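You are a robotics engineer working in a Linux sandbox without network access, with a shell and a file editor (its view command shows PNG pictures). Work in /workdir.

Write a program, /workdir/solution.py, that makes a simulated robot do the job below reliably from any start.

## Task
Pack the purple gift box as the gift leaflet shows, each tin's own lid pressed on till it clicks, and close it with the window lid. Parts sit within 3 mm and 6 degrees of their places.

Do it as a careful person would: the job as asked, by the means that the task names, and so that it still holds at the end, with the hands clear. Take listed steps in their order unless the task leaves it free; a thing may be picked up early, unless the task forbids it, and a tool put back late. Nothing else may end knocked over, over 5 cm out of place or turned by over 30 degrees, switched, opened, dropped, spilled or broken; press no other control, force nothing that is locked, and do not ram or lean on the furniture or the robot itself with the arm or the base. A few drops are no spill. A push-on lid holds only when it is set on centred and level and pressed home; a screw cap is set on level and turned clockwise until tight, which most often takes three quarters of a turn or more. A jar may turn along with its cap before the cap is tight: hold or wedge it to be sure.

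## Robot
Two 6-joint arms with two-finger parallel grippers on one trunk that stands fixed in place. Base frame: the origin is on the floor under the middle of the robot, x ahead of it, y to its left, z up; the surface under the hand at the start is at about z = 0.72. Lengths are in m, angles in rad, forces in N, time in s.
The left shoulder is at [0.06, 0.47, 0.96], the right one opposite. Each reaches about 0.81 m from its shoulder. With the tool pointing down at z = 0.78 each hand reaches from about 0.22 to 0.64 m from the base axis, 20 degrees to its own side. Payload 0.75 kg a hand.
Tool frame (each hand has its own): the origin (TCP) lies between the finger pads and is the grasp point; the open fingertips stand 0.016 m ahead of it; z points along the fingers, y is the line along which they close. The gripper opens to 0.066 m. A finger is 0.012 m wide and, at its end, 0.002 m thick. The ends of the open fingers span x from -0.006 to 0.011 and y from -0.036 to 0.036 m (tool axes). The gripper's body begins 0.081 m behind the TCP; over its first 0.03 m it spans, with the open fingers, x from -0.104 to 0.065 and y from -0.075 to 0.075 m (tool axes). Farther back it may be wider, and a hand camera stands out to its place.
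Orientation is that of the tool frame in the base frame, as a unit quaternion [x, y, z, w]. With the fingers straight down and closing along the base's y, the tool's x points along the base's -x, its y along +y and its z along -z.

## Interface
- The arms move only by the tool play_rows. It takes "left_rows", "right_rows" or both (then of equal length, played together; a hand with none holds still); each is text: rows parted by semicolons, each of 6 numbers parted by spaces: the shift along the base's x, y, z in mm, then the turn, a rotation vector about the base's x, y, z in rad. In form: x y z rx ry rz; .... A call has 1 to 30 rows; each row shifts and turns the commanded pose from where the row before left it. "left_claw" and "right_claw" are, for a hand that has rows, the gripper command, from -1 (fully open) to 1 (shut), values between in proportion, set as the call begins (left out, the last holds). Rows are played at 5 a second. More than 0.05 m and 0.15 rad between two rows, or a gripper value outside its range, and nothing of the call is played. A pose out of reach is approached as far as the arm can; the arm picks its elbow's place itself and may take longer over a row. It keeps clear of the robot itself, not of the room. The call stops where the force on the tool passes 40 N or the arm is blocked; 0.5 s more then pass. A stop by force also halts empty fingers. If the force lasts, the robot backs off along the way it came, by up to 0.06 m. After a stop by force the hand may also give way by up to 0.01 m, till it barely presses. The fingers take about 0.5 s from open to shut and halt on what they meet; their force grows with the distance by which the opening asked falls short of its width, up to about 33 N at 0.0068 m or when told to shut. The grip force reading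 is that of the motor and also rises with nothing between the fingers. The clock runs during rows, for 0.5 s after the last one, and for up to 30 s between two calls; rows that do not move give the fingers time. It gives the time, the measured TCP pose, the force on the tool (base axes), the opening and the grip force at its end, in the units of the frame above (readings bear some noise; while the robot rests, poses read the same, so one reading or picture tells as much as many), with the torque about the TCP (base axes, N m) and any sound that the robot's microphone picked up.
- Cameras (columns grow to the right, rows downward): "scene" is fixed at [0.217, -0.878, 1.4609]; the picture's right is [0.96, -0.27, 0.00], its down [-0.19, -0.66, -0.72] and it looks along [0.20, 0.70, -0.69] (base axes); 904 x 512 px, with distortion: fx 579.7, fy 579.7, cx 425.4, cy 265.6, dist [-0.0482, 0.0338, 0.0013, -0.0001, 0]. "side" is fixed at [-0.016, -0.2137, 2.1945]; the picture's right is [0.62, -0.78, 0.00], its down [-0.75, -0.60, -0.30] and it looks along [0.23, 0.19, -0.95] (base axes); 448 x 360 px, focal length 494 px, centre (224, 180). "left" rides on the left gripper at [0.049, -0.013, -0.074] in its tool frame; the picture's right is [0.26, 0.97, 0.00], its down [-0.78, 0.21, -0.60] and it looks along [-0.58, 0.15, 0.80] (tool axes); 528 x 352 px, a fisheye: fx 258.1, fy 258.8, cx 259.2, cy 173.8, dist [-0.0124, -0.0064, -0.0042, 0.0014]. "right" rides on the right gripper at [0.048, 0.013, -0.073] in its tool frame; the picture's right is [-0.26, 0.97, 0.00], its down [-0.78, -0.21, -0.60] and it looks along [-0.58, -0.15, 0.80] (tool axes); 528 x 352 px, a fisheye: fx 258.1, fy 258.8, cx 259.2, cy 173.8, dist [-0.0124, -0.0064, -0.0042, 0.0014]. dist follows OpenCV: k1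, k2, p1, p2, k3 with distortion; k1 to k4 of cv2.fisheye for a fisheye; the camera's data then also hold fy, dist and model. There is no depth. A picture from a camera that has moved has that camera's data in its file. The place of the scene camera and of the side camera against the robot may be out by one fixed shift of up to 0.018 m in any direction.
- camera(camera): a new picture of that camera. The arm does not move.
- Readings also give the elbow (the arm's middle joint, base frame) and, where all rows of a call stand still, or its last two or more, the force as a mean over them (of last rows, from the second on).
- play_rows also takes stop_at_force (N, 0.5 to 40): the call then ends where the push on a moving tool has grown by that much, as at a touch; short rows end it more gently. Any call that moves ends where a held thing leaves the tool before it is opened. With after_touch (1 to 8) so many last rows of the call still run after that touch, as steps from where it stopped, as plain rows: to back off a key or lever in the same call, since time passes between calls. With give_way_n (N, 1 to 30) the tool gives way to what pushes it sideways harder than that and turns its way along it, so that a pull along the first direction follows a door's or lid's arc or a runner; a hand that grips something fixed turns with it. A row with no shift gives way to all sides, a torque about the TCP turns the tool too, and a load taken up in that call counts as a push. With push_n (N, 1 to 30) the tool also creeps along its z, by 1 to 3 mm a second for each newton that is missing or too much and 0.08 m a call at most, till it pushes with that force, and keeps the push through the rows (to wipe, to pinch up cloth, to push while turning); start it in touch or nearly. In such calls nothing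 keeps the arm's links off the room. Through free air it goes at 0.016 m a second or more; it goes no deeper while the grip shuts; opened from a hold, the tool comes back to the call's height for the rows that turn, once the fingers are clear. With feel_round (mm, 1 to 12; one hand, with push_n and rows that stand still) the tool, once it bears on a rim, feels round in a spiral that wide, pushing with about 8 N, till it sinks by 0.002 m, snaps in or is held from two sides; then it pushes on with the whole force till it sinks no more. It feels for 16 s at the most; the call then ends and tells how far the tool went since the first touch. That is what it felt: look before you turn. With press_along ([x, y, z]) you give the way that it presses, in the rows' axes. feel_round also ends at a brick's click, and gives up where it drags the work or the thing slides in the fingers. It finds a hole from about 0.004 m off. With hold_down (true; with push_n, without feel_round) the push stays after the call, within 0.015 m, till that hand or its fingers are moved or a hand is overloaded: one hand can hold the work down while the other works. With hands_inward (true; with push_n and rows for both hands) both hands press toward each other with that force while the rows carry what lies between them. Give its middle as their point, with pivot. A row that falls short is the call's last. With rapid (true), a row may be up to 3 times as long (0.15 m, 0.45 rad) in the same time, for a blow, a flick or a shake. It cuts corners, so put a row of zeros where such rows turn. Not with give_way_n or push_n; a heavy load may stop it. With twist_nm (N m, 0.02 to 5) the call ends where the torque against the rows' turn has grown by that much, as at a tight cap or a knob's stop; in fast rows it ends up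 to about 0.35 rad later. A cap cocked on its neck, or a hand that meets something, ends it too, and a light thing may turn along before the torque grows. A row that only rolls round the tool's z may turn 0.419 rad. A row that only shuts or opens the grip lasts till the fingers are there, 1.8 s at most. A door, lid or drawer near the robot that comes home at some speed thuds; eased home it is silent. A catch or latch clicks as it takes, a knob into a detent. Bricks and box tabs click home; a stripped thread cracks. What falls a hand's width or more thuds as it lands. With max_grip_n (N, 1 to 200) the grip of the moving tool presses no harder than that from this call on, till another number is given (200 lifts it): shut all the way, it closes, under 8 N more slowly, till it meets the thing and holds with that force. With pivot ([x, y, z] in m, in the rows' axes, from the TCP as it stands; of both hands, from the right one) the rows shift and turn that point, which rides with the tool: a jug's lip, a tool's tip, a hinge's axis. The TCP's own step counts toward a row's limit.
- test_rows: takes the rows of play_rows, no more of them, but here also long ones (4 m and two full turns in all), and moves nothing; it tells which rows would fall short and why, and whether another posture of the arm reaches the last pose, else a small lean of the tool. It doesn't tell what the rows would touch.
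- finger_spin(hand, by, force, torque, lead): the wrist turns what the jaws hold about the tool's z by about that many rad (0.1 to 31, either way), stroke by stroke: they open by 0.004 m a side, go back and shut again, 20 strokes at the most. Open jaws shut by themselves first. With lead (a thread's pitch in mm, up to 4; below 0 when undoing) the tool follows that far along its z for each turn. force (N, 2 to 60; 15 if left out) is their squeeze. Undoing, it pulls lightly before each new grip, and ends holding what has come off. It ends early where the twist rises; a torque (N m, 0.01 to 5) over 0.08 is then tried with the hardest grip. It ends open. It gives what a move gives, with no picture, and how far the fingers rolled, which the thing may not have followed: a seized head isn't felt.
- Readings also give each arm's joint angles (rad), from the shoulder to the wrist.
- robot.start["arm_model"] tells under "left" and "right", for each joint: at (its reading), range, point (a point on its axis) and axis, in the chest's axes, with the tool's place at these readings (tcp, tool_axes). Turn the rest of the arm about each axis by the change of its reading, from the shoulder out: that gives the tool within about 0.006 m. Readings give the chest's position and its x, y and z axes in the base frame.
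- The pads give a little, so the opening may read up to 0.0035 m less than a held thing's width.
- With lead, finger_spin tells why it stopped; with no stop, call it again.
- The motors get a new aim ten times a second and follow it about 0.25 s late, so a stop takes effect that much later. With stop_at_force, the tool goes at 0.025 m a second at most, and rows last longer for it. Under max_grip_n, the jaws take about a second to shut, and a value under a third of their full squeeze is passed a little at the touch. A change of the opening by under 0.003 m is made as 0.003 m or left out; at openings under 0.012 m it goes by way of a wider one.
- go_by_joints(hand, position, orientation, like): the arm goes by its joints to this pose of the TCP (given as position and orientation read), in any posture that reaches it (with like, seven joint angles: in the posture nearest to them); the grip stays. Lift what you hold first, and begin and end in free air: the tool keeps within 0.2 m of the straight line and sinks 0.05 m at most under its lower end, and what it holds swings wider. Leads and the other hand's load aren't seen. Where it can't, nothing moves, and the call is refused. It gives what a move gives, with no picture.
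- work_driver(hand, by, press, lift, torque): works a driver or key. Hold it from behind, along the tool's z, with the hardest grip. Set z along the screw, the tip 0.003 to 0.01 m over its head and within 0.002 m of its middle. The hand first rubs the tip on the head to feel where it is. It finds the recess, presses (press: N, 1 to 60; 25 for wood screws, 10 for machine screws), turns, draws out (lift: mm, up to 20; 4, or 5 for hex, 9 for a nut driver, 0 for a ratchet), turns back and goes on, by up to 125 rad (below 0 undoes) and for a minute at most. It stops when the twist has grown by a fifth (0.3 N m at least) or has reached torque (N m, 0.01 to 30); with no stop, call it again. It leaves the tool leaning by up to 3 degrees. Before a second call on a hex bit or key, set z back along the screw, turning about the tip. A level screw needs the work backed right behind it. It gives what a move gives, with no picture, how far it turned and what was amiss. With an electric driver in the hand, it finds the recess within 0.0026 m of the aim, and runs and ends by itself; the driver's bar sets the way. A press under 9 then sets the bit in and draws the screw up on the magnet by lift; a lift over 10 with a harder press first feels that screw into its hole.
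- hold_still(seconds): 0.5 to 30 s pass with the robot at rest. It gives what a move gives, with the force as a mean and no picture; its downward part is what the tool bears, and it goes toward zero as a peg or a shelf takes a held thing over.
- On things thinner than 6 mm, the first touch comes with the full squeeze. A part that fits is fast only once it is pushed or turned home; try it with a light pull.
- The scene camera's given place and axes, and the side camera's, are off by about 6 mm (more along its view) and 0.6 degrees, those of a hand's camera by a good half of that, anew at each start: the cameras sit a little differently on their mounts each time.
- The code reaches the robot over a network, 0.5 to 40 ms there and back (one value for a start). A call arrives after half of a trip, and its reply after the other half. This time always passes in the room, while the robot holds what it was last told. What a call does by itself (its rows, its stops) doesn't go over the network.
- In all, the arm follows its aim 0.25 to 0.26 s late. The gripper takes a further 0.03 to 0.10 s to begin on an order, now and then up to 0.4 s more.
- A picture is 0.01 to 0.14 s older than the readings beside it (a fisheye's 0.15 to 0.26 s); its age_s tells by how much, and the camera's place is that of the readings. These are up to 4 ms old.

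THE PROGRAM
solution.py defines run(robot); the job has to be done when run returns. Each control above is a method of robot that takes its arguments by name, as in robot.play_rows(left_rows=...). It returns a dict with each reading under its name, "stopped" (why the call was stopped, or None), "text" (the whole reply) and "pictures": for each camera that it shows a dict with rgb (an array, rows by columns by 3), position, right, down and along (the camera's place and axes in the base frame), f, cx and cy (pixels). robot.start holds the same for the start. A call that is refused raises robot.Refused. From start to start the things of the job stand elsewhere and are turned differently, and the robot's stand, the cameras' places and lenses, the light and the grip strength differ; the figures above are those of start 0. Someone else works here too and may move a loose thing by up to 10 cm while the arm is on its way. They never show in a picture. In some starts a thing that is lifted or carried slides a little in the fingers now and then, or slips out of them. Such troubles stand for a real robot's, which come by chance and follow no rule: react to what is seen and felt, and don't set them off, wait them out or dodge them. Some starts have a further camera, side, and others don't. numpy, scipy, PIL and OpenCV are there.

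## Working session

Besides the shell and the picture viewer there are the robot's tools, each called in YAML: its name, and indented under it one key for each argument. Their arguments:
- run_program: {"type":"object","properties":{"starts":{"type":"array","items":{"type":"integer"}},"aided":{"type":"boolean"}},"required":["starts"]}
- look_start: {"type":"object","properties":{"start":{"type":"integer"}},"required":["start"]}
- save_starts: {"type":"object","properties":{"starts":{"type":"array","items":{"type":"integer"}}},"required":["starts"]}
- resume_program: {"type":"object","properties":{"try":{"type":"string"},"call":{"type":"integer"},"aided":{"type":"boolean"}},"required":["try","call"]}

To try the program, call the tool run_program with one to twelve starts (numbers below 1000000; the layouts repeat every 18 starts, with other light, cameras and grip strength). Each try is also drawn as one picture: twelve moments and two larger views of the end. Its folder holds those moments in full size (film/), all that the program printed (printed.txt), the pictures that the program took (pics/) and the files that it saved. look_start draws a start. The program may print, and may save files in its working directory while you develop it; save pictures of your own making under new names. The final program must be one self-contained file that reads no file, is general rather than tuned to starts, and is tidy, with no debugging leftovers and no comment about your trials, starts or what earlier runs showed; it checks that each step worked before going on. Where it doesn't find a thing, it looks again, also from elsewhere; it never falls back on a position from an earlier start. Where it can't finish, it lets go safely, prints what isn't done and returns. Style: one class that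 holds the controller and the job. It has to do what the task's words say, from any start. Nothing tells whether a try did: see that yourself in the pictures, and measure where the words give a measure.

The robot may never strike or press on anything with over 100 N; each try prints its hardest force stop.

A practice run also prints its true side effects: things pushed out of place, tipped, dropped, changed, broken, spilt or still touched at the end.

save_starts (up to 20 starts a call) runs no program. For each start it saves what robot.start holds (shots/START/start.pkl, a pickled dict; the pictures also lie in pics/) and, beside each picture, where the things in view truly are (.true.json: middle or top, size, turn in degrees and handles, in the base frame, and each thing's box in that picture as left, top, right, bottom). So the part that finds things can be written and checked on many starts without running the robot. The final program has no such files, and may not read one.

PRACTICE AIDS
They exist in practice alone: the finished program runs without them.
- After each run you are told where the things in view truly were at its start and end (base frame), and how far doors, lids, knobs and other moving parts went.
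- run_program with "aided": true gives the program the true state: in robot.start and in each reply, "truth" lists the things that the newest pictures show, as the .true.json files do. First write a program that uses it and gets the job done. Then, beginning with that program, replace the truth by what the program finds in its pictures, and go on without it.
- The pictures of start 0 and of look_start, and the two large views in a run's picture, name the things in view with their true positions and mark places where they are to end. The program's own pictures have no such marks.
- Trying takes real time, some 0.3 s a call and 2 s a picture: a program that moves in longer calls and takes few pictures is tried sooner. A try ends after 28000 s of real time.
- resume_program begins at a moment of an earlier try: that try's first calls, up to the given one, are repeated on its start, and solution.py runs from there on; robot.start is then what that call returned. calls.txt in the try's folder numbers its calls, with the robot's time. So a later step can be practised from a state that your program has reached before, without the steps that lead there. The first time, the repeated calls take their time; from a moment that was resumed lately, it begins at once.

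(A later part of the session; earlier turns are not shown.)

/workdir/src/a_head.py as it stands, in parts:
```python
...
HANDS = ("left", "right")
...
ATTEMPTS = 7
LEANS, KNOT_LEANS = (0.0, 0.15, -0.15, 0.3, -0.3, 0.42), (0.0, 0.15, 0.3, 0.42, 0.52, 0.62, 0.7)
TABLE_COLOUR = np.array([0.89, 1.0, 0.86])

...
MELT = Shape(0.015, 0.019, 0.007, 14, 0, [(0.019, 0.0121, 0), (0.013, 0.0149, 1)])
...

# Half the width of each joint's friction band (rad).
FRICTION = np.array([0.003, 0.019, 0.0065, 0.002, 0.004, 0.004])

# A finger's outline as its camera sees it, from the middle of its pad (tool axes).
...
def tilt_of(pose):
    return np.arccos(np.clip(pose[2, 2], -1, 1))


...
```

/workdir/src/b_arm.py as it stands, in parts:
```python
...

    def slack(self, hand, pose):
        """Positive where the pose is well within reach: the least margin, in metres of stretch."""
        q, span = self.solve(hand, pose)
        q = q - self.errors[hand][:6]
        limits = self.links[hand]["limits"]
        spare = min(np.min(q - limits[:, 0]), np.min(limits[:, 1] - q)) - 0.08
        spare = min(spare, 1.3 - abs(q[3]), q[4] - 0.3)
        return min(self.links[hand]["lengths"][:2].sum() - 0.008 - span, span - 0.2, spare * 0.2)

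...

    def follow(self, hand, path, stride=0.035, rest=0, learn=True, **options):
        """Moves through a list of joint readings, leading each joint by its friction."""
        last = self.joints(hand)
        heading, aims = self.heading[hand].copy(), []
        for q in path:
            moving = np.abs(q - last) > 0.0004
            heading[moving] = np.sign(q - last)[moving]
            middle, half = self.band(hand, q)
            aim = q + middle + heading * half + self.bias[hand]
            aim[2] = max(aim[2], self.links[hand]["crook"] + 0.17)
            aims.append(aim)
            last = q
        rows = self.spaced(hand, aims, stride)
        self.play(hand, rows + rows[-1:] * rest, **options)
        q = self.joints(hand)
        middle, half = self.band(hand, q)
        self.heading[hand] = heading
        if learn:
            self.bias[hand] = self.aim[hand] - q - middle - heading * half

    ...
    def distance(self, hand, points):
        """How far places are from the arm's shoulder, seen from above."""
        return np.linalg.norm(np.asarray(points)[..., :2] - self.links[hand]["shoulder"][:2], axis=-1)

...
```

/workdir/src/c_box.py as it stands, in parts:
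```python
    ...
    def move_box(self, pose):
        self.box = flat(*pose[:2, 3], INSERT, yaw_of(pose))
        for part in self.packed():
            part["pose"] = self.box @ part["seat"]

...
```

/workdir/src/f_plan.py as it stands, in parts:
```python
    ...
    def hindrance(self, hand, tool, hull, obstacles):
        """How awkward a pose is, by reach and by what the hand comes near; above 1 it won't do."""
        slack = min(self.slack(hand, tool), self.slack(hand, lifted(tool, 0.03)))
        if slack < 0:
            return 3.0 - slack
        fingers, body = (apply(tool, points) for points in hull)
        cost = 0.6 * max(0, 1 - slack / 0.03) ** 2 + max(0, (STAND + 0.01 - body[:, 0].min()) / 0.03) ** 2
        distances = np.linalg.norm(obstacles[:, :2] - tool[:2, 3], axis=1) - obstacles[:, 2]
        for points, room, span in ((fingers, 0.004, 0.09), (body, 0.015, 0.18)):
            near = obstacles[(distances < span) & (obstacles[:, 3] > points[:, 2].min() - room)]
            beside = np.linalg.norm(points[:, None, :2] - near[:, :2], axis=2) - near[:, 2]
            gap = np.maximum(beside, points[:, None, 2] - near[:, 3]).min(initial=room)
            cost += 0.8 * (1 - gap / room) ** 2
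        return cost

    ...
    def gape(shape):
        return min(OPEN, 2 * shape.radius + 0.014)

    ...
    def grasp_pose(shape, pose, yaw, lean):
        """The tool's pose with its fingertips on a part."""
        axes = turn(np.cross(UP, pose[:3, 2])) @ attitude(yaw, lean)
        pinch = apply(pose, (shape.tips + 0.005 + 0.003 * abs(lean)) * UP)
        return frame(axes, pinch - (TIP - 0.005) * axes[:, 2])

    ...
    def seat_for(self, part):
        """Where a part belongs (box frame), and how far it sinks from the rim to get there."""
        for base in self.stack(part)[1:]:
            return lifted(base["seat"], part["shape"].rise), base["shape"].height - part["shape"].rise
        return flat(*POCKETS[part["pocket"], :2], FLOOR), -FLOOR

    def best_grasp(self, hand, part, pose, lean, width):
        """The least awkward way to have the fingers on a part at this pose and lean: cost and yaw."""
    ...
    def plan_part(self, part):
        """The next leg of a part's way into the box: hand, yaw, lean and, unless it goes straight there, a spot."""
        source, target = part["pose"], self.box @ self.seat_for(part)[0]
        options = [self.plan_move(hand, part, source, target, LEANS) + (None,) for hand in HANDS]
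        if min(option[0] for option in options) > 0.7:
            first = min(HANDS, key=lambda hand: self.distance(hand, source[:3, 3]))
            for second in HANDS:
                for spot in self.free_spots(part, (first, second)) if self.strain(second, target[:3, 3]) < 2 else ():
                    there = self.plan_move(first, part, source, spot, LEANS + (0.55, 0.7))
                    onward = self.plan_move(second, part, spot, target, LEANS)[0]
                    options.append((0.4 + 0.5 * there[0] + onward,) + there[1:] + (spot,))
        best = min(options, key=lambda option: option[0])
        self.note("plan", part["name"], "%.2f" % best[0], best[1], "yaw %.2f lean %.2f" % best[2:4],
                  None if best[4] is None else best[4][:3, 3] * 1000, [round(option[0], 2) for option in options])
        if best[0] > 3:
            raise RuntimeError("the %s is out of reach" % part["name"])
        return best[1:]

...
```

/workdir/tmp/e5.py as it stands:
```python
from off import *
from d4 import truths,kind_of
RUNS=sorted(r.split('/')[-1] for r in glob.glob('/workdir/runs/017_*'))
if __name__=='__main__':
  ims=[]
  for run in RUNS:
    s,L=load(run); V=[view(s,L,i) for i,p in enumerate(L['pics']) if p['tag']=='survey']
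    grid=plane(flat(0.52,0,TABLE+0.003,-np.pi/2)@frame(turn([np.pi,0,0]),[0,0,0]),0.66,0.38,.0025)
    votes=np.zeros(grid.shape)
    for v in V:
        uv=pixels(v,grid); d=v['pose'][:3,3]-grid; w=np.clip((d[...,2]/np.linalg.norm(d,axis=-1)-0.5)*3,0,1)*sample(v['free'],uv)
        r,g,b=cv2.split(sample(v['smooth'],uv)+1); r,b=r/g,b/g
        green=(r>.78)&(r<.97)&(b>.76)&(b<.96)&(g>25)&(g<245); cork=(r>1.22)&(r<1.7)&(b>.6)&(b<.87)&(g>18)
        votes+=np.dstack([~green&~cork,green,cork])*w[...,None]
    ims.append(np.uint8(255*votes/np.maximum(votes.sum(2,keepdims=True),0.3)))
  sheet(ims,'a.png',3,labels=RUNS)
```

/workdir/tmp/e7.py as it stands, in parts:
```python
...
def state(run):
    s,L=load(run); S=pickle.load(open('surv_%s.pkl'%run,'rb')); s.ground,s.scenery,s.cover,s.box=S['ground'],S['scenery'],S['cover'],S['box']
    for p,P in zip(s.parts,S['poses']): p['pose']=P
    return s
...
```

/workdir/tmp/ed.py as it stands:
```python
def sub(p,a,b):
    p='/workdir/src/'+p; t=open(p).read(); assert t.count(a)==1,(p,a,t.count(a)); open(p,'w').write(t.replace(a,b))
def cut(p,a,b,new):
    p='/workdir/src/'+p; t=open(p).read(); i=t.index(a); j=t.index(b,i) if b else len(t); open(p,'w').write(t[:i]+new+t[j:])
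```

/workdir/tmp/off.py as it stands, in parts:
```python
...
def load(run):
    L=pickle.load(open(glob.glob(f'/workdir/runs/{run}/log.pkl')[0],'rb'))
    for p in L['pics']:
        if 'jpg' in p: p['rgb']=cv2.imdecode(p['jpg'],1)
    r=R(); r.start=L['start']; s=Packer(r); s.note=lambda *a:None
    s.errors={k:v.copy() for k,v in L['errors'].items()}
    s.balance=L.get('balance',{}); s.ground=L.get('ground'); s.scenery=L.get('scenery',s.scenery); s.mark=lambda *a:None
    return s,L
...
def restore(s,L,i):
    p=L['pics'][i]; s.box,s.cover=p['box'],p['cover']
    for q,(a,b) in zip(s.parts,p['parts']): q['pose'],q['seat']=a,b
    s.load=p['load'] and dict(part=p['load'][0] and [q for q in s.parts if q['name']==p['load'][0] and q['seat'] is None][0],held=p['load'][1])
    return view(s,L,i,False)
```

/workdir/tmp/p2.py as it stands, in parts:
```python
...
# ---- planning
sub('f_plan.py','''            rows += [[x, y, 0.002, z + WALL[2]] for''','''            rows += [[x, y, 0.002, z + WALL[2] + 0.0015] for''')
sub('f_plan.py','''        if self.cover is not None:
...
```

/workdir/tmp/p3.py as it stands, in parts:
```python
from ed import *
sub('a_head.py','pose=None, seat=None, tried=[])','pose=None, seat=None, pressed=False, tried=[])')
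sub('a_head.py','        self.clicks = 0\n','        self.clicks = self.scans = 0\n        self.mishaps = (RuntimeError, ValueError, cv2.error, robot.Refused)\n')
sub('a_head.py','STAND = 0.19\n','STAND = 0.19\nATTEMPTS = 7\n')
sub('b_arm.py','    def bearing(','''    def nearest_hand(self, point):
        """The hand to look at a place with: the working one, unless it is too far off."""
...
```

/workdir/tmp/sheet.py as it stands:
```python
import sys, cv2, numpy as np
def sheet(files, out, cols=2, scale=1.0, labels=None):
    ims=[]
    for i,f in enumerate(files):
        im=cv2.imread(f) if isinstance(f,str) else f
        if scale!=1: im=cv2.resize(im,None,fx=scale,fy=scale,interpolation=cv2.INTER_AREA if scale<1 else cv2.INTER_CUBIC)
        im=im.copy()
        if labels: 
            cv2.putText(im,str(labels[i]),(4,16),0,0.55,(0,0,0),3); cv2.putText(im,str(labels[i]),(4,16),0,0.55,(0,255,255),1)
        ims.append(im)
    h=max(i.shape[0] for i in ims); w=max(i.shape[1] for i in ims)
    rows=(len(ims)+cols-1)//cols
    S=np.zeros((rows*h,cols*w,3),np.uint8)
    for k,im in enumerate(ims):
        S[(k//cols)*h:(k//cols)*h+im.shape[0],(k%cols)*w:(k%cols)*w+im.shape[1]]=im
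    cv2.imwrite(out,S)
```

```bash
cd /workdir && cat src/d_survey.py src/e_parts.py
```

```text
    # ---------------------------------------------------------------- finding what is on the table

    def scan(self, hand):
        """Overlapping pictures of the hand's half of the table."""
        side, views = np.sign(self.links[hand]["shoulder"][1]), []
        stops = [(0.62, 0.1), (0.52, -0.1), (0.42, -0.25), (0.3, -0.3)]
        shift, self.scans = (0, 0.06, -0.05)[self.scans // 2 % 3], self.scans + 1
        for y in np.array([0.1, 0.28, 0.46]) + shift:
            for x, lean in stops:
                self.travel(hand, self.drawn_in(hand, frame(attitude(0, lean), [x, side * y, TABLE + 0.3])))
                views.append(self.look(hand))
            stops.reverse()
        return views

    def look_about(self, spot):
        """Pictures of a place's surroundings from four sides."""
        hand = self.nearest_hand(spot)
        self.use(hand)
        self.grip(hand, OPEN, rows=1)
        views = []
        for offset, swing in zip(ring(4), (0.0, 1.0, 0.0, -1.0)):
            self.travel(hand, self.viewpoint(hand, np.r_[spot[:2], TABLE] + 0.05 * offset, 0.35, swing))
            views.append(self.look(hand))
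        return views

    @staticmethod
    def fuse(views, grid, measure, margin=0.0):
        """The mean of what a measure finds in the pictures when they are drawn onto a grid."""
        total = None
        for view in views:
            rays = np.float32(view["pose"][:3, 3] - grid)
            steep = np.clip(5 * rays[..., 2] / np.linalg.norm(rays, axis=-1) - 3, 0, 1)
            left, top, width, height = cv2.boundingRect(np.uint8(steep > 0))
            window = np.s_[top:top + max(height, 2), left:left + max(width, 2)]
            uv = pixels(view, grid[window])
            weight = steep[window] * cv2.erode(sample(view["free"], uv), disc(margin))
            values = np.dstack([measure(sample(view["smooth"], uv)), np.ones_like(weight)])
            if total is None:
                total = np.zeros(grid.shape[:2] + values.shape[2:], np.float32)
            total[window] += values * weight[..., None]
        return total[..., :-1] / np.maximum(total[..., -1:], 0.5)

    def map_ground(self, views):
        """Maps how far each place is inside the mats, inside the table's edge and inside other furnishings."""
        grid = plane(flat(*MAP[:2], TABLE + MAT / 2), *MAP[2:])
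        green, cork = cv2.split(np.uint8(self.fuse(views, grid, materials)[..., :2] > 0.35))
        table, mats = np.zeros_like(green), np.zeros_like(green)
        green = cv2.morphologyEx(green, cv2.MORPH_OPEN, disc(0.012))
        cv2.fillConvexPoly(table, cv2.convexHull(cv2.findNonZero(green)), 1)
        cork = cv2.morphologyEx(cork * cv2.erode(table, disc(0.004)), cv2.MORPH_OPEN, disc(0.004))
        for outline in cv2.findContours(cv2.morphologyEx(cork, cv2.MORPH_CLOSE, disc(0.012)),
                                        cv2.RETR_EXTERNAL, cv2.CHAIN_APPROX_SIMPLE)[0]:
            if cv2.contourArea(outline) * MAP[4] ** 2 > 0.035:
                cv2.fillConvexPoly(mats, np.int32(np.round(cv2.boxPoints(cv2.minAreaRect(outline)))), 1)
        apart = (beyond(self.box, FLANGE, grid) > 0.015) & (beyond(self.cover, COVER, grid) > 0.025)
        other = cv2.morphologyEx(np.uint8((table > 0) & (green + mats == 0) & apart), cv2.MORPH_OPEN, disc(0.045))
        other = cv2.morphologyEx(cv2.dilate(other, disc(0.004)), cv2.MORPH_CLOSE, disc(0.03))
        self.ground = np.dstack([signed_distance(mask) for mask in (mats, table, other)]).astype(np.float32)
        depth = np.cumsum(other, axis=1) * MAP[4]
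        self.scenery = np.c_[grid[::15, ::15, :2].reshape(-1, 2), np.full(depth[::15, ::15].size, 0.025),
                             TABLE + 0.02 + 2 * depth[::15, ::15].ravel()][other[::15, ::15].ravel() > 0]

    def ground_at(self, points):
        """The map's three distances at the given places."""
        cells = (np.asarray(points)[..., :2] - MAP[:2] + MAP[2:4]) / MAP[4]
        return sample(self.ground, cells[None])[0] if cells.ndim < 3 else sample(self.ground, cells)

    def footing(self, shape, points):
        """How high a part's foot is if it stands at these places: on the table, on a mat, across its edge or in the box."""
        off_mat = -self.ground_at(points)[..., 0]
        height = np.where(off_mat < shape.radius, MAT * shape.radius / (shape.radius + np.maximum(off_mat, 0)), 0)
        return np.where(beyond(self.box, WALL, points) < 0, INSERT + FLOOR / 2, TABLE + height)

    def likeness(self, views, shape, area):
        """Over an area of the map: the tops' places, how much each is like this shape's, and its colour."""
        grid = plane(flat(*area[:2], 0), *area[2:4], MAP[4])
        grid[..., 2] = cv2.GaussianBlur(self.footing(shape, grid), (0, 0), 2) + shape.height
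        spots = plane(np.eye(4), 0.032, 0.032, MAP[4])
        radii, angles = np.linalg.norm(spots, axis=2), 2 * np.arctan2(spots[..., 1], spots[..., 0])
        rim, top = np.exp(-((radii - shape.edges[0][1]) / 0.0014) ** 2), 1.0 * (radii < 0.75 * shape.edges[0][1])
        rim, top = rim / rim.sum(), top / top.sum()

        def measure(image):
            field = edge_directions(image, 25)
            round_edge = sum(cv2.filter2D(field[..., i], -1, rim * wave(angles)) for i, wave in enumerate((np.cos, np.sin)))
            inside = cv2.filter2D(np.dstack([materials(image)[..., :2].sum(2), image]), -1, top)
            return np.dstack([round_edge - 0.4 * inside[..., 0], inside[..., 1:]])

        fused = self.fuse(views, grid, measure, shape.radius)
        ground = self.ground_at(grid)
        scores = fused[..., 0] * (ground[..., 1] > 0) * (ground[..., 2] < 0)
        return grid, scores, fused[..., [1, 3]] / (fused[..., [2]] + 1)

    def locate(self, views, area=MAP):
        """Gives the parts whose place isn't known the likeliest places that no other part has."""
        missing, maps, offers = [part for part in self.parts if part["pose"] is None], {}, []
        for part in missing:
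            shape = part["shape"]
            if shape.height not in maps:
                maps[shape.height] = self.likeness(views, shape, area)
            grid, scores, colours = maps[shape.height]
            scores = scores - 4 * np.abs(colours - np.clip(colours, *part["colour"].T)).sum(2)
            peaks = (scores > 0.3) & (scores == cv2.dilate(scores, disc(0.008)))
            offers += [(score, part, top) for score, top in zip(scores[peaks], grid[peaks])]
        for score, part, top in sorted(offers, key=lambda offer: -offer[0]):
            gaps = [np.linalg.norm(pose[:2, 3] - top[:2]) - shape.radius for shape, pose in self.bodies()]
            if part["pose"] is None and min(gaps, default=1) > 0.6 * part["shape"].radius:
                foot, tilt, _ = min(self.stances(part["shape"], top), key=lambda way: way[2])
                part["pose"] = frame(turn(tilt), [*(top - part["shape"].height * turn(tilt)[:, 2])[:2], foot])
                self.note("located", part["name"], top * 1000, "%.2f" % score)

    def sort_metals(self, views):
        """Tells gold, black and silver apart: by the tins' necks and by the lids' tops."""
        for shape, radius, height, facing in ((TIN, 0.027, 0.032, 0.3), (LID, 0.017, 0.012, -1.0)):
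            group, found = [part for part in self.parts if part["shape"] is shape], []
            for part in group:
                points, colours = apply(part["pose"], ring(24) * radius + height * UP), []
                for view in views:
                    rays = view["pose"][:3, 3] - points
                    rays /= np.linalg.norm(rays, axis=1)[:, None]
                    uv = pixels(view, points)
                    seen = (sample(view["free"], uv) > 0) & ((rays * ring(24)).sum(1) > facing) & (rays[:, 2] > 0.6)
                    colours += list(sample(view["smooth"], uv)[seen])
                found.append((np.median(colours, axis=0) + 8, part["pose"]))
            found.sort(key=lambda entry: entry[0][2] / entry[0][1])
            found[1:] = sorted(found[1:], key=lambda entry: entry[0][1])
            self.note("metals", [entry[0] for entry in found])
            for part, (_, pose) in zip(group, found):
                part["pose"] = pose

    def search_cover(self, views, area=MAP):
        """Finds the window lid by its ribbon and its outline."""
        step = 0.004
        grid = plane(flat(*area[:2], TABLE + MAT + COVER[2]), area[2] + 0.05, area[3] + 0.05, step)
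        seen = np.ascontiguousarray(self.fuse(views, grid, materials)[..., 2:])
        spots = plane(np.eye(4), 0.144, 0.144, step)
        best = (0.7, self.cover)
        for yaw in np.arange(0, np.pi, 0.05):
            local = np.abs(spots @ turn([0, 0, yaw]))
            outside = beyond(np.eye(4), COVER, local)
            ribbon, outline = (local[..., 1] < RIBBON) & (outside < 0), np.abs(outside + 0.002) < 0.004
            flanks = (np.abs(local[..., 1] - 0.025) < 0.01) & (outside < 0)
            pattern = np.dstack([outline / outline.sum(), ribbon / ribbon.sum() - flanks / flanks.sum()])
            scores = cv2.matchTemplate(seen, np.float32(pattern), cv2.TM_CCORR)
            row, column = np.unravel_index(scores.argmax(), scores.shape)
            if scores[row, column] > best[0]:
                best = (scores[row, column], flat(*grid[row + len(spots) // 2, column + len(spots) // 2], yaw))
        self.note("cover", "%.2f" % best[0])
        self.cover = best[1]
    # ---------------------------------------------------------------- measuring the round parts

    @staticmethod
    def visible_edges(view, shape, pose, count=60):
        """Points of a part's edge circles that the camera can see, and their outward directions."""
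        eye = apply(inverse(pose), view["pose"][:3, 3])
        around, mouth = ring(count), shape.edges[0][1]
        points, outward = [], []
        for height, radius, side in shape.edges:
            circle = around * radius + height * UP
            at_top = circle + (eye - circle) * (shape.height - height) / (eye[2] - height)
            seen = side * (np.hypot(*at_top.T[:2]) - mouth) >= abs(side) * 0.002
            if side > 0:
                seen &= around @ eye > radius + 0.004
            points.append(circle[seen])
            outward.append(around[seen])
        return np.concatenate(points), np.concatenate(outward)

    def outline(self, view, shape, pose):
        """A part's visible edge points in the base frame, and the way each runs in the picture (as a doubled angle)."""
        points, outward = self.visible_edges(view, shape, pose)
        world = apply(pose, points)
        along = pixels(view, world + 1e-4 * np.cross(UP, outward) @ pose[:3, :3].T) - pixels(view, world)
        angles = 2 * np.arctan2(along[:, 0], -along[:, 1])
        return world, np.c_[np.cos(angles), np.sin(angles)]

    def match_part(self, view, shape, poses, costs, reach):
        """Slides each pose's edges over the picture, up to reach pixels; gives the best score and pose."""
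        layers = np.pad(view["edges"] * view["free"][..., None], ((100, 100), (100, 100), (0, 0)))
        size = 2 * reach + 1
        best = (-1.0, poses[0])
        for pose, cost in zip(poses, costs):
            world, ways = self.outline(view, shape, pose)
            corners = np.round(pixels(view, world)).astype(int) + 100 - reach
            corners = np.clip(corners, 0, np.array(layers.shape[1::-1]) - size)
            windows = np.array([layers[v:v + size, u:u + size] for u, v in corners])
            total = np.tensordot(ways[:, 0], windows[..., 0], 1) + np.tensordot(ways[:, 1], windows[..., 1], 1)
            scores = total / np.maximum(windows[..., 2].sum(0), 0.5 * len(world)) - cost
            row, column = np.unravel_index(scores.argmax(), scores.shape)
            if scores[row, column] > best[0]:
                best = (scores[row, column], self.shifted(view, pose, shape.height, [column - reach, row - reach]))
        return best

    @staticmethod
    def shifted(view, pose, height, shift):
        """The pose moved level so that its point at the given height shows shifted by so many pixels."""
        spots = apply(pose, height * UP) + np.array([[0, 0, 0], [1e-4, 0, 0], [0, 1e-4, 0]])
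        uv = pixels(view, spots)
        step = np.linalg.solve((uv[1:] - uv[0]).T / 1e-4, shift)
        return nudged(pose, np.r_[step, np.zeros(4)])

    def fit_part(self, view, shape, pose, prior, belief):
        """Draws a part's pose onto its edges; gives it and the share of its visible edges that fit."""
        for reach in (2.5, 2, 1.5):
            points, outward = self.visible_edges(view, shape, pose)
            outward = outward @ pose[:3, :3].T
            uv, normals, offsets, slopes, free = self.edge_profiles(
                view, view["smooth"], apply(pose, points), np.cross(pose[:3, 2], outward), outward, reach)
            shifts, strength = self.peaks(offsets, np.linalg.norm(slopes, axis=2))
            good = free & (strength > 9) & (np.abs(shifts) < reach - 0.3)
            if good.sum() < 12:
                return pose, 0.0
            targets = uv + shifts[:, None] * normals
            pose, misses, _ = self.align(view, pose, points[good], targets[good], normals[good], 1.2, prior, belief)
        return pose, (np.abs(misses) < 0.8).sum() / max(free.sum(), 30)

    def stances(self, shape, spot):
        """The ways in which a part may stand at a spot: height of its foot, its tilt, and how unlikely that is."""
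        tilts = list(ring(8) * 0.17) + list(ring(12) * 0.32)
        if beyond(self.box, WALL, spot) < 0:
            level = [(INSERT + FLOOR + shape.rise, np.zeros(3), 0.0), (INSERT + shape.rise * 1.4, np.zeros(3), 0.03)]
            return level + [(INSERT + FLOOR / 2 + shape.rise * 1.3, tilt, 0.03) for tilt in tilts]
        off_mat, east, north = -self.ground_at(spot + 0.004 * np.array([[0, 0, 0], [1, 0, 0], [0, 1, 0]]))[:, 0]
        ways = [(TABLE + MAT, np.zeros(3), np.clip(20 * (off_mat - 0.003), 0, 0.2)),
                (TABLE, np.zeros(3), np.clip(20 * (shape.radius - 0.004 - off_mat), 0, 0.2))]
        if -0.006 < off_mat < shape.radius + 0.004:
            downhill = np.arctan2(north - off_mat, east - off_mat)
            for out in np.clip(off_mat + np.array([-0.004, 0, 0.004]), 0, shape.radius):
                angle = np.arcsin(MAT / (shape.radius + out))
                ways += [(TABLE + shape.radius * np.sin(angle), angle * turn([0, 0, downhill + swing])[:, 1],
                          0.06 * abs(swing)) for swing in (0, -0.4, 0.4, -0.8, 0.8)]
        return ways

    def measure_part(self, view, shape, spot, reach):
        """The pose of a part that stands, level or tilted, near the spot; and how well it fits."""
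        ways = self.stances(shape, spot)
        poses = [frame(turn(tilt), [*spot[:2], foot]) for foot, tilt, _ in ways]
        distance = np.linalg.norm(view["pose"][:3, 3] - apply(poses[0], shape.height * UP))
        score, pose = self.match_part(view, shape, poses, [way[2] for way in ways], int(reach / distance * view["f"]))
        lean = 0.05 if tilt_of(pose) > 0.01 else 0.004
        belief = firmness([0.01, 0.01, 0.0007, lean, lean, 0.001], lever=shape.height * pose[:3, 2])
        return self.fit_part(view, shape, pose, pose, belief)[0], score

    def measure_held(self, view, shape, held, doubt):
        """A held part's pose in the tool's frame; it has slipped only if that fits better by the doubt."""
        tool = view["tool"]
        pinch = np.array([0, 0, TIP - 0.005])
        poses, costs = [], []
        for drop in (0.0, 0.003, 0.006, -0.003):
            for swing in (0.0, -0.08, 0.08, -0.17, 0.17, -0.3, 0.3):
                slipped = frame(turn([0, swing, 0]), pinch + drop * UP) @ frame(np.eye(3), -pinch)
                poses.append(tool @ slipped @ held)
                costs.append(doubt * ((swing != 0) + 0.5 * (drop != 0)) + 0.2 * abs(swing) + 10 * abs(drop))
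        score, pose = self.match_part(view, shape, poses, costs, 9)
        swing = 0.012 if np.allclose(pose[:3, :3], poses[0][:3, :3]) else 0.03
        belief = firmness([0.003, 0.0007, 0.0007, 0.01, swing, 0.01], tool[:3, :3], apply(tool, pinch) - pose[:3, 3])
        return inverse(tool) @ self.fit_part(view, shape, pose, pose, belief)[0], score

    def measure_seated(self, sights, part, seat, rim):
        """From pictures, each with the box's pose in it: by how much another stance fits a part better than
        its seat does, and the likeliest pose (box frame)."""
        shape, angle = part["shape"], np.arcsin(0.45 * rim / part["shape"].radius)
        shifts = plane(np.eye(4), 0.01, 0.01, 0.001).reshape(-1, 3)
        stances = [seat, lifted(seat, rim)] + [frame(turn(angle * axis), seat[:3, 3] + rim / 2 * UP) for axis in ring(12)]
        neighbours = [(other["shape"], other["seat"]) for other in self.packed() if other["pocket"] != part["pocket"]]
        totals, counts = np.zeros((2, len(stances), len(shifts)))
        for view, box in sights:
            view = dict(view, pose=inverse(box) @ view["pose"])
            layers = view["edges"] * view["free"][..., None]
            for index, stance in enumerate(stances):
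                points, ways = self.outline(view, shape, stance)
                shown = ~self.hidden(view, points, neighbours) & ((points[:, 2] > seat[2, 3] + rim) | (shape is LID))
                found = sample(layers, pixels(view, points + shifts[:, None])) * shown[:, None]
                totals[index] += (found[..., :2] * ways).sum((1, 2))
                counts[index] += found[..., 2].sum(1)
        scores = totals / np.maximum(counts, 25 * len(sights))
        seated = scores[0, np.linalg.norm(shifts, axis=1) < 0.0024].max()
        index, shift = np.unravel_index(scores.argmax(), scores.shape)
        self.detail = (seated, index, shifts[shift][:2] * 1000, counts[0].max())
        misfit = max(scores.max(), 0.36) - seated if counts[0].max() > 25 * len(sights) else 0.0
        return misfit, nudged(stances[index], np.r_[shifts[shift], 0, 0, 0])
```

```bash
cd /workdir/tmp && cat > g3.py <<'E'
from off import *
import sys
for run in sys.argv[1:]:
    s,L=load(run); prev={}; out=[]
    for i,p in enumerate(L['pics']):
        names=[t['name'] for t in p['truth'] or []]
        for t in p['truth'] or []:
            if names.count(t['name'])>1 or 'tea' in t['name']: continue
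            c=np.array(t['centre'])
            if t['name'] in prev and np.linalg.norm(c[:2]-prev[t['name']][:2])>0.015 and np.linalg.norm(c[:2]-(p['box'][:2,3] if p['box'] is not None else 9))>.13 and not p['load']:
                out.append((i,p['clock'],p['tag'],t['name'],(prev[t['name']]*1000).round(),(c*1000).round(),t.get('tilt')))
            prev[t['name']]=c
    print(run)
    for o in out[:6]: print('  ',*o)
E
python3 g3.py 019_start22 019_start19 018_start18 018_start25 2>&1 | cut -c1-200; ls ../shots | tr '\n' ' '; python3 - <<'E'
import json,glob,numpy as np
rows=[]
for d in sorted(glob.glob('/workdir/shots/*'),key=lambda d:int(d.split('/')[-1])):
    T={}
    for f in glob.glob(d+'/pics/*scene.true.json'):
        J=json.load(open(f)); J=J if isinstance(J,list) else J.get('things',J)
        far=[]
        for t in J:
            c=t.get('centre') or t.get('middle') or t.get('top')
            r=min(np.hypot(c[0]-.06,c[1]-.47),np.hypot(c[0]-.06,c[1]+.47))
            if r>.63: far.append('%s %.3f'%(t['name'][:12],r))
        print(d.split('/')[-1],far)
E
```

```text
019_start22
019_start19
018_start18
018_start25
   222 1228.8 sight_box<revisit_box gold gift candle [ 562. -163.  757.] [ 556. -149.  744.] 0
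0 1 10 11 12 13 14 15 16 17 2 3 4 5 6 7 8 9 0 []
1 []
2 []
3 []
4 ['orange wax m 0.707']
5 ['orange wax m 0.695']
6 []
7 ['purple gift  0.642', 'silver gift  0.646', 'orange wax m 0.695']
8 []
9 ['orange wax m 0.645']
10 ['orange wax m 0.657']
11 ['orange wax m 0.692']
12 ['purple gift  0.658']
13 []
14 ['orange wax m 0.676']
15 []
16 ['purple gift  0.649', 'orange wax m 0.675']
17 []
```

```bash
cd /workdir && cat src/c_box.py; cat tmp/e7.py | head -40
```

```text
    # ---------------------------------------------------------------- cameras and calibration

    def look(self, camera):
        """A new picture, with the camera's true pose as far as it is known."""
        view = dict(self.robot.camera(camera=camera)["pictures"][camera], camera=camera)
        axes = np.column_stack([view["right"], view["down"], view["along"]])
        view["pose"] = frame(Rotation.from_matrix(axes).as_matrix(), view["position"])
        if camera in HANDS:
            view["joints"] = self.joints(camera)
            view["opening"] = self.reading[camera + "_opening"]
            view["mount"] = inverse(self.forward(camera, view["joints"])[0]) @ view["pose"]
            view["tool"], view["pose"] = self.camera_pose(view)
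        self.prepare(view)
        return view

    def camera_pose(self, view):
        errors = self.errors[view["camera"]]
        tool = self.forward(view["camera"], view["joints"] + errors[:6])[0]
        return tool, tool @ view["mount"] @ frame(turn(errors[9:]), errors[6:9])

    def prepare(self, view):
        """Takes the camera's colour cast out, by the table's green, and marks what the fingers leave free."""
        rgb = cv2.GaussianBlur(view["rgb"].astype(np.float32), (0, 0), 0.6)
        if view["camera"] not in self.balance:
            seen = sample(rgb, pixels(view, plane(flat(0.5, 0, TABLE), 0.15, 0.55, 0.005))).reshape(-1, 3)
            seen = seen[seen.min(1) > 35]
            order = np.argsort(seen[:, 1] / seen[:, 0])
            green = np.median(seen[order[len(order) * 72 // 100:len(order) * 95 // 100]], axis=0)
            self.balance[view["camera"]] = (TABLE_COLOUR * green[1] / green).astype(np.float32)
        view["smooth"] = rgb = rgb * self.balance[view["camera"]]
        view["layers"] = np.dstack([rgb[..., 1], rgb[..., 1] - rgb[..., 2]])
        r, g, b = cv2.split(cv2.GaussianBlur(rgb, (0, 0), 0.7) + 4)
        cream = (g > 100) & (r > 0.93 * g) & (r < 1.22 * g) & (b > 0.66 * g)
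        purple = (r > 1.2 * g) & (b > 1.15 * g) & (b > 0.7 * r)
        view["masks"] = np.float32(np.dstack([cream, purple, materials(rgb)[..., :2].sum(2)]))
        view["edges"] = np.dstack([edge_directions(cv2.GaussianBlur(rgb, (0, 0), 0.6), 14), np.ones_like(g)])
        view["free"] = np.ones(g.shape, np.uint8)
        if view["camera"] in HANDS:
            rows, columns = np.indices(g.shape)
            view["free"][(np.hypot(rows - view["cy"], columns - view["cx"]) > 255) | (rows > 320)] = 0
            for side in (1, -1):
                corners = (FINGER + [0, view["opening"] / 2, 0]) * [1, side, 1]
                blank(view["free"], pixels(view, apply(view["tool"], polygon(corners))))

    @staticmethod
    def hidden(view, points, bodies):
        """Which points the round parts (shape, pose) hide from the camera."""
        rays = view["pose"][:3, 3] - points
        covered = np.zeros(len(points), bool)
        for shape, pose in bodies:
            middle = apply(pose, shape.height / 2 * UP)
            low, high = (np.maximum(middle[2] + side * shape.height / 2 - points[:, 2], 0) / rays[:, 2] for side in (-1, 1))
            nearest = ((middle - points) * rays)[:, :2].sum(1) / ((rays[:, :2] ** 2).sum(1) + 1e-9)
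            gaps = (points + np.clip(nearest, low, high)[:, None] * rays - middle)[:, :2]
            covered |= np.linalg.norm(gaps, axis=1) < shape.radius + 0.0015
        return covered

    def search_box(self, view, centre, span, yaws):
        """Matches the pattern of the insert, its empty pockets, the wall and the ground; gives the best score and pose."""
        spots = plane(np.eye(4), 0.153, 0.153, 0.003)
        grid = plane(flat(*centre[:2], INSERT), span + 0.153, span + 0.153, 0.003)
        seen = sample(view["masks"] * view["free"][..., None], pixels(view, grid))
        empty = [not any(part["pocket"] == i for part in self.packed()) for i in range(len(POCKETS))]
        best = (-1.0, None)
        for yaw in yaws:
            local = spots @ turn([0, 0, yaw])
            pockets = np.linalg.norm(local[..., None, :2] - POCKETS[:, :2], axis=-1) < POCKETS[:, 2]
            out = beyond(np.eye(4), CARD, local)
            regions = ((out < 0) & ~pockets.any(-1), np.abs(out - 0.0045) < 0.0045, np.abs(out - 0.0165) < 0.0045)
            card, wall, around = (region / region.sum() for region in regions)
            holes = pockets[..., empty].any(-1) / 3000
            pattern = np.dstack([card / 2 - holes - wall / 2, holes + wall - card - around, around / 2 - card])
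            scores = cv2.matchTemplate(seen, np.float32(pattern), cv2.TM_CCORR)
            row, column = np.unravel_index(scores.argmax(), scores.shape)
            if scores[row, column] > best[0]:
                best = (scores[row, column], flat(*grid[row + len(spots) // 2, column + len(spots) // 2], yaw))
        return best

    @staticmethod
    def edge_profiles(view, image, points, tangents, outward, reach):
        """Slopes of an image across the given model edges, every half pixel out to the reach."""
        uv = pixels(view, points)
        along = pixels(view, points + 1e-4 * tangents) - uv
        normals = np.c_[along[:, 1], -along[:, 0]] / np.linalg.norm(along, axis=1)[:, None]
        normals *= np.sign((normals * (pixels(view, points + 1e-4 * outward) - uv)).sum(1))[:, None]
        offsets = np.arange(-reach - 1, reach + 1.01, 0.5)
        values = sample(image, uv[:, None] + offsets[:, None] * normals[:, None])
        inside = sample(view["free"], uv[:, None] + offsets[::2, None] * normals[:, None]).all(1)
        return uv, normals, offsets[2:-2], values[:, 4:] - values[:, :-4], inside

    @staticmethod
    def peaks(offsets, slopes):
        k = slopes[:, 1:-1].argmax(1) + 1
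        rows = np.arange(len(k))
        a, b, c = slopes[rows, k - 1], slopes[rows, k], slopes[rows, k + 1]
        return offsets[k] + 0.25 * np.clip((a - c) / np.minimum(a - 2 * b + c, -1e-6), -1, 1), b

    @staticmethod
    def align(view, pose, points, targets, normals, scale, prior, belief):
        """Moves a pose till its points show on the edges found; gives it, the misses and their weight."""
        for _ in range(4):
            world = apply(pose, points)
            uv = pixels(view, world)
            misses = ((uv - targets) * normals).sum(1)
            pull = np.stack([((pixels(view, world + 1e-5 * e) - uv) * normals).sum(1) for e in np.eye(3)], 1) / 1e-5
            jacobian = np.c_[pull, np.cross(world - pose[:3, 3], pull)]
            weights = 1 / (1 + (misses / scale) ** 2) ** 2
            information = jacobian.T @ (jacobian * weights[:, None])
            step = np.linalg.solve(information + belief,
                                   belief @ difference(prior, pose) - jacobian.T @ (weights * misses))
            pose = nudged(pose, step)
        return pose, misses, information

    def fit_edges(self, view, model, guess, belief, reaches, bodies=()):
        """Draws a pose onto its model's edges; gives it, its information and how many edge points fit, of how many."""
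        pose = guess
        for reach in reaches:
            points, rising, layers = model(apply(inverse(pose), view["pose"][:3, 3]))
            world, rising = apply(pose, points), rising @ pose[:3, :3].T
            uv, normals, offsets, slopes, seen = self.edge_profiles(
                view, view["layers"], world, np.cross(pose[:3, 2], rising), rising, reach)
            shifts, strength = self.peaks(offsets, slopes[np.arange(len(layers)), :, layers])
            seen &= ~self.hidden(view, world + 0.002 * rising, bodies)
            good = seen & (strength > np.array([18, 9])[layers])
            if good.sum() < 20:
                return guess, np.zeros((6, 6)), 0, seen.sum()
            targets = uv + shifts[:, None] * normals
            pose, misses, information = self.align(
                view, pose, points[good], targets[good], normals[good], reach / 2, guess, belief)
        return pose, information, (np.abs(misses) < 0.8).sum(), seen.sum()

    @staticmethod
    def box_edges(eye):
        """The box's edges as seen from the eye: points, the way the layer rises across them, and which layer."""
        around = np.tile(ring(32), (len(POCKETS), 1))
        rims = np.repeat(POCKETS, 32, axis=0)
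        rims = rims * [1, 1, 0] + around * rims[:, 2:]
        card, outward = rectangle(*CARD)
        wall, flange = rectangle(*WALL)[0], rectangle(*FLANGE)[0]
        slope = ((wall - eye) * outward).sum(1) / eye[2]
        outline = np.where(slope[:, None] > 0.46, wall, flange)
        inside = slope > 0.05
        rims_seen = (np.abs(rims + (eye - rims) * WALL[2] / eye[2])[:, :2] < np.array(CARD[:2]) - 0.002).all(1)
        points = np.r_[rims[rims_seen], card[inside], outline[inside]]
        layers = np.arange(len(points)) >= len(points) - inside.sum()
        return points, np.r_[around[rims_seen], -outward[inside], outward[inside]], layers.astype(int)

    @staticmethod
    def cover_edges(eye):
        """The same for the window lid: its outline and the ribbon."""
        outline, outward = rectangle(*COVER[:2], count=30)
        beyond = ((eye - outline) * outward).sum(1)
        outline[beyond > 0, 2] = -COVER[2]
        along = np.r_[np.linspace(-0.107, -0.05, 12), np.linspace(0.05, 0.107, 12)]
        behind_bow = np.abs(along + (eye[0] - along) * 0.022 / eye[2]) < 0.046
        along = along[~behind_bow]
        ribbon = np.array([[x, side * RIBBON, 0] for side in (1, -1) for x in along]).reshape(-1, 3)
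        points = np.r_[outline, ribbon]
        return points, np.r_[outward, -ribbon * [0, 1 / RIBBON, 0]], np.ones(len(points), int)

    def add_sighting(self, view, pose, information):
        """Refines the arms' joint offsets, the cameras' mounts and the box's place with one more sighting."""
        arm = np.r_[np.c_[np.eye(3), -skew(pose[:3, 3] - view["tool"][:3, 3])], np.c_[np.zeros((3, 3)), np.eye(3)]]
        noise = np.linalg.inv(information + np.eye(6)) * 0.6 ** 2
        noise += arm @ np.diag(np.r_[[0.0003] * 3, [0.0015] * 3] ** 2) @ arm.T
        sighting = dict(camera=view["camera"], joints=view["joints"], mount=view["mount"], place=len(self.places) - 1,
                        seen=inverse(view["pose"]) @ pose, whiten=np.linalg.inv(np.linalg.cholesky(noise)))
        if self.places:
            miss, jacobian = self.sighting_miss(sighting)
            surprise = miss @ np.linalg.solve(np.eye(6) + jacobian @ self.covariance @ jacobian.T, miss)
            self.note("surprise %.0f" % surprise)
        if not self.places or surprise > 80 or np.linalg.norm(pose[:2, 3] - self.places[-1][:2]) > 0.05:
            sighting["place"] += 1
            self.places.append(np.array([*pose[:2, 3], yaw_of(pose)]))
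        self.sightings.append(sighting)
        self.adjust()

    def sighting_miss(self, sighting):
        """How a sighting disagrees with the present estimates, and how that changes with them."""
        hand = sighting["camera"]
        camera = self.camera_pose(sighting)[1]
        pose = camera @ sighting["seen"]
        x, y, yaw = self.places[sighting["place"]]
        jacobian = np.zeros((6, 24 + 3 * len(self.places)))
        first = 12 * HANDS.index(hand)
        jacobian[:, first:first + 6] = self.forward(hand, sighting["joints"] + self.errors[hand][:6], pose[:3, 3])[1]
        jacobian[:3, first + 6:first + 9] = jacobian[3:, first + 9:first + 12] = camera[:3, :3]
        jacobian[:3, first + 9:first + 12] = -skew(pose[:3, 3] - camera[:3, 3]) @ camera[:3, :3]
        jacobian[[0, 1, 5], 24 + 3 * sighting["place"] + np.arange(3)] = -1
        return sighting["whiten"] @ difference(pose, flat(x, y, INSERT, yaw)), sighting["whiten"] @ jacobian

    def adjust(self):
        spread = np.array([0.02, 0.007, 0.007, 0.05, 0.01, 0.04, 0.003, 0.003, 0.006, 0.006, 0.006, 0.006])
        stiffness = np.r_[np.tile(spread ** -2, 2), np.ones(3 * len(self.places))]
        for _ in range(3):
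            information = np.diag(stiffness)
            gradient = stiffness * np.r_[self.errors["left"], self.errors["right"], np.zeros(len(stiffness) - 24)]
            for sighting in self.sightings:
                miss, jacobian = self.sighting_miss(sighting)
                weight = 1 / max(1.0, np.linalg.norm(miss) / 4)
                information += weight * jacobian.T @ jacobian
                gradient += weight * jacobian.T @ miss
            self.covariance = np.linalg.inv(information)
            step = -self.covariance @ gradient
            for index, hand in enumerate(HANDS):
                self.errors[hand] = self.errors[hand] + step[12 * index:12 * index + 12]
            self.places = list(np.array(self.places) + step[24:].reshape(-1, 3))
        x, y, yaw = self.places[-1]
        self.move_box(flat(x, y, INSERT, yaw))

    def move_box(self, pose):
        self.box = flat(*pose[:2, 3], INSERT, yaw_of(pose))
        for part in self.packed():
            part["pose"] = self.box @ part["seat"]

    def packed(self):
        return [part for part in self.parts if part["seat"] is not None]

    def bodies(self):
        return [(part["shape"], part["pose"]) for part in self.parts if part["pose"] is not None]

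    def in_hand(self, view):
        part = self.load and self.load["part"]
        return [(part["shape"], view["tool"] @ self.load["held"])] if part else []

    def viewpoint(self, hand, target, distance, swing=0.0, leans=(-0.25, -0.1, 0.05, 0.2, 0.35)):
        """A pose from which the hand's camera sees the target clear of the fingers, at the first lean in reach."""
        for lean in leans:
            axes = attitude(self.bearing(hand, target) + swing, lean)
            tcp = target - distance * axes @ [-0.25, 0, 0.97] - axes @ [0.049, 0, -0.074]
            tcp[2] = max(tcp[2], CRUISE)
            if self.slack(hand, frame(axes, tcp)) > 0.01:
                break
        return self.drawn_in(hand, frame(axes, tcp))

    def sight_box(self, hand):
        """Looks for the box from where the hand is, near its last place and then further off; True if it is seen."""
        view = self.look(hand)
        for span, spread in ((0.045, 0.2), (0.15, 1.2)):
            score, guess = self.search_box(view, self.box[:3, 3], span, yaw_of(self.box) + np.arange(-spread, spread, 0.05))
            carried = [(part["shape"], guess @ part["seat"]) for part in self.packed()] + self.in_hand(view)
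            pose, information, fitting, seen = self.fit_edges(
                view, self.box_edges, guess, firmness([0.02] * 3 + [0.05] * 3), (9, 7, 5, 3, 2, 2), carried)
            self.note("sight", hand, span, "%.2f" % score, fitting, seen, difference(pose, self.box) * 1000)
            if fitting > max(110, 0.55 * seen):
                if self.ground is None:
                    self.add_sighting(view, pose, information)
                else:
                    self.move_box(pose)
                return True
        return False

    def find_box(self, hand):
        """Looks for the box all over the table: from the fixed camera, then from the hand."""
        for spot in (None, (0.45, 0.0), (0.35, 0.0), (0.58, 0.0), (0.45, 0.2), (0.45, -0.2)):
            if spot is not None:
                self.travel(hand, self.viewpoint(hand, np.array([*spot, TABLE]), 0.33))
            view = self.look("scene" if spot is None else hand)
            yaws = np.arange(-1.2, 1.2, 0.08) + yaw_of(self.box) if self.packed() else np.arange(0, 2 * np.pi, 0.08)
            score, pose = self.search_box(view, [0.48, 0.0], 0.3, yaws)
            self.note("find", "%.2f" % score, pose[:2, 3] * 1000, np.degrees(yaw_of(pose)))
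            if score > 0.4:
                self.move_box(pose)
                self.travel(hand, self.viewpoint(hand, self.box[:3, 3], 0.27, leans=(0.1, 0.25)))
                if self.sight_box(hand):
                    return
        raise RuntimeError("the gift box is not to be seen")

    def revisit_box(self, hand):
        """Measures the box's place anew from above."""
        self.use(hand)
        self.travel(hand, self.viewpoint(hand, self.box[:3, 3], 0.25, leans=(-0.1, 0.1, 0.25)))
        if not self.sight_box(hand):
            self.find_box(hand)

    def refit_box(self, view):
        """Measures the box in a close picture; gives its pose as this camera has it, or None if it has moved."""
        belief = firmness([0.005, 0.005, 0.001, 0.004, 0.004, 0.02])
        pose, _, fitting, seen = self.fit_edges(view, self.box_edges, self.box, belief, (7, 5, 3, 2, 2),
                                                self.bodies() + self.in_hand(view))
        self.note("  box", fitting, seen, difference(pose, self.box) * 1000)
        if fitting < max(20, (0.28 if self.holds_cover() else 0.42) * seen):
            return None
        self.move_box(pose)
        return pose

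    def calibrate(self, hand):
        """Looks at the box from several sides to learn where the hand and its camera truly are."""
        for distance, swing, lean in ((0.22, -1.3, -0.15), (0.2, -2.6, -0.5), (0.25, -1.5, 0.1), (0.2, -0.3, 0.4),
                                      (0.19, 0.2, -0.2), (0.22, 1.3, 0.0), (0.25, 2.6, -0.2), (0.2, 2.3, -0.55),
                                      (0.19, 0.7, 0.25)):
            goal = self.viewpoint(hand, self.box[:3, 3], distance, swing, [lean])
            if self.slack(hand, goal) > 0:
                self.travel(hand, goal)
                self.sight_box(hand)
from off import *
from e5 import RUNS
import time
np.set_printoptions(precision=0)
def state(run):
    s,L=load(run); S=pickle.load(open('surv_%s.pkl'%run,'rb')); s.ground,s.scenery,s.cover,s.box=S['ground'],S['scenery'],S['cover'],S['box']
    for p,P in zip(s.parts,S['poses']): p['pose']=P
    return s
if __name__=='__main__':
 for run in [r for r in RUNS[int(sys.argv[1])::2] if len(sys.argv)<3 or r[-2:] in sys.argv[2]]:
    s=state(run); out=[]; t0=time.time(); s.lines=[]; s.note=lambda *a:s.lines.append(a)
    def station():
        g=s.plan_station()
        if g is not None:
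            h,_=s.plan_pinch(g); out.append('[%s %s %s]'%(s.lines[-2][0][8:],s.lines[-1][0],(difference(g,s.box)*1000)[[0,1,5]])); s.move_box(g)
    for i,p in enumerate(s.parts):
        if i in(0,8): station()
        for leg in range(4):
            h,yaw,lean,spot=s.plan_part(p); out.append('%s%s:%s/%.0f%s'%(p['name'].split()[-1][:2],h[0].upper(),s.lines[-1][2][:-1],lean*10,'' if spot is None else '>'))
            if spot is None: p['seat']=s.seat_for(p)[0]; s.move_box(s.box); break
            p['pose']=spot
    station(); closed=s.box@flat(0,0,FLANGE[2]+COVER[2])
    out.append('cover '+str(min((round(max(s.knot_cost('left',s.cover,l)[0],s.knot_cost('left',closed,l)[0])+l,2),l) for l in KNOT_LEANS)))
    print(run,'%.0fs'%(time.time()-t0),' '.join(out))
```

```bash
cd /workdir/tmp && python3 - <<'E'
from ed import *
sub('a_head.py','''        spare = min(np.min(q - limits[:, 0]), np.min(limits[:, 1] - q)) - 0.08
''','''        spare = np.min(np.minimum(q - limits[:, 0], limits[:, 1] - q) - [0.08, 0.015, 0.08, 0.08, 0.08, 0.08])
''') if False else None
import re
t=open('/workdir/src/b_arm.py').read(); a=open('/workdir/src/a_head.py').read()
f='a_head.py' if 'def slack' in a else 'b_arm.py'
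sub(f,'''        spare = min(np.min(q - limits[:, 0]), np.min(limits[:, 1] - q)) - 0.08
''','''        spare = np.min(np.minimum(q - limits[:, 0], limits[:, 1] - q) - JOINT_MARGINS)
''')
sub('a_head.py','''# Half the width of each joint's friction band (rad).
FRICTION = np.array([0.003, 0.019, 0.0065, 0.002, 0.004, 0.004])
''','''# For each joint: half the width of its friction band, and how far it keeps from its ends (rad).
FRICTION = np.array([0.003, 0.019, 0.0065, 0.002, 0.004, 0.004])
JOINT_MARGINS = np.array([0.08, 0.015, 0.08, 0.08, 0.08, 0.08])
''')
f='a_head.py' if 'def follow' in a else 'b_arm.py'
sub(f,'''            aim = q + middle + heading * half + self.bias[hand]
''','''            aim = np.clip(q + middle + heading * half + self.bias[hand], *self.links[hand]["limits"].T)
''')
sub('f_plan.py','return 3.0 - slack','return 9.0 - slack')
sub('f_plan.py','LEANS + (0.55, 0.7))','LEANS + FAR_LEANS)')
sub('a_head.py','''LEANS, KNOT_LEANS = (0.0, 0.15, -0.15, 0.3, -0.3, 0.42), (0.0, 0.15, 0.3, 0.42, 0.52, 0.62, 0.7)
''','''LEANS, FAR_LEANS = (0.0, 0.15, -0.15, 0.3, -0.3, 0.42), (0.52, 0.6, 0.68, 0.75, 0.82)
KNOT_LEANS = (0.0, 0.15, 0.3, 0.42, 0.52, 0.62, 0.7)
''')
E
cat > g4.py <<'E'
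from e7 import *
np.set_printoptions(precision=2)
def melt(s,name):
    p=s.parts[10]
    for q in s.parts[:10]: q['seat']=s.seat_for(q)[0]
    s.move_box(s.box)
    h=min(HANDS,key=lambda h:s.distance(h,p['pose'][:3,3]))
    print(name,'%.3f'%s.distance(h,p['pose'][:3,3]),'tilt %.2f'%tilt_of(p['pose']),'err %.3f'%s.errors[h][1],' '.join('%.2f:%.2f/%.0f'%(l,c,1000*s.slack(h,s.grasp_pose(MELT,p['pose'],y,l))) for l in (0.3,0.42)+FAR_LEANS for c,y in [s.best_grasp(h,p,p['pose'],l,s.gape(MELT))]))
for run in RUNS: melt(state(run),run)
s,L=load('019_start22'); restore(s,L,40)
for q in s.parts: q['seat']=None
melt(s,'22')
E
python3 g4.py; python3 -c "
from off import *
s,L=load('019_start22'); print(s.links['right'])"
```

```text
017_start18 0.598 tilt 0.00 err -0.004 0.30:0.01/51 0.42:0.00/38 0.52:0.02/30 0.60:0.02/46 0.68:0.02/40 0.75:0.03/39 0.82:0.04/30
017_start21 0.580 tilt 0.00 err -0.002 0.30:0.00/66 0.42:0.00/27 0.52:0.02/48 0.60:0.02/39 0.68:0.02/35 0.75:0.03/45 0.82:0.04/44
017_start23 0.693 tilt 0.00 err 0.007 0.30:9.04/-40 0.42:9.04/-43 0.52:9.00/-2 0.60:0.31/9 0.68:0.12/17 0.75:0.31/13 0.82:0.26/16
017_start24 0.611 tilt 0.00 err 0.002 0.30:0.00/43 0.42:0.00/44 0.52:0.02/35 0.60:0.02/49 0.68:0.02/42 0.75:0.02/32 0.82:0.03/32
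017_start25 0.689 tilt 0.00 err 0.002 0.30:9.04/-40 0.42:9.03/-28 0.52:0.42/5 0.60:0.12/17 0.68:0.10/18 0.75:0.12/18 0.82:0.11/18
017_start26 0.640 tilt 0.00 err 0.004 0.30:0.08/19 0.42:0.00/37 0.52:0.00/45 0.60:0.02/45 0.68:0.02/33 0.75:0.02/40 0.82:0.08/25
017_start28 0.655 tilt 0.00 err -0.000 0.30:9.00/-1 0.42:0.03/23 0.52:0.00/35 0.60:0.02/33 0.68:0.02/29 0.75:0.03/28 0.82:0.03/29
017_start30 0.627 tilt 0.00 err 0.007 0.30:0.00/32 0.42:0.00/49 0.52:0.00/34 0.60:0.02/40 0.68:0.02/49 0.75:0.04/39 0.82:0.30/33
017_start32 0.677 tilt 0.00 err 0.003 0.30:9.04/-41 0.42:9.00/-2 0.52:0.13/16 0.60:0.01/25 0.68:0.06/22 0.75:0.03/25 0.82:0.05/23
22 0.707 tilt 0.00 err 0.000 0.30:9.05/-47 0.42:9.04/-45 0.52:9.03/-31 0.60:9.01/-6 0.68:0.40/6 0.75:0.31/9 0.82:0.52/2
{'shoulder': array([ 0.06, -0.47,  0.96]), 'lengths': array([0.31, 0.3 , 0.2 ]), 'signs': array([1., 1., 1., 1., 1., 1.]), 'crook': np.float64(0.19582950797952603), 'limits': array([[-3.05,  3.05],
       [-1.82,  1.22],
       [ 0.03,  3.11],
       [-3.05,  3.05],
       [-1.83,  2.2 ],
       [-3.05,  3.05]])}
```

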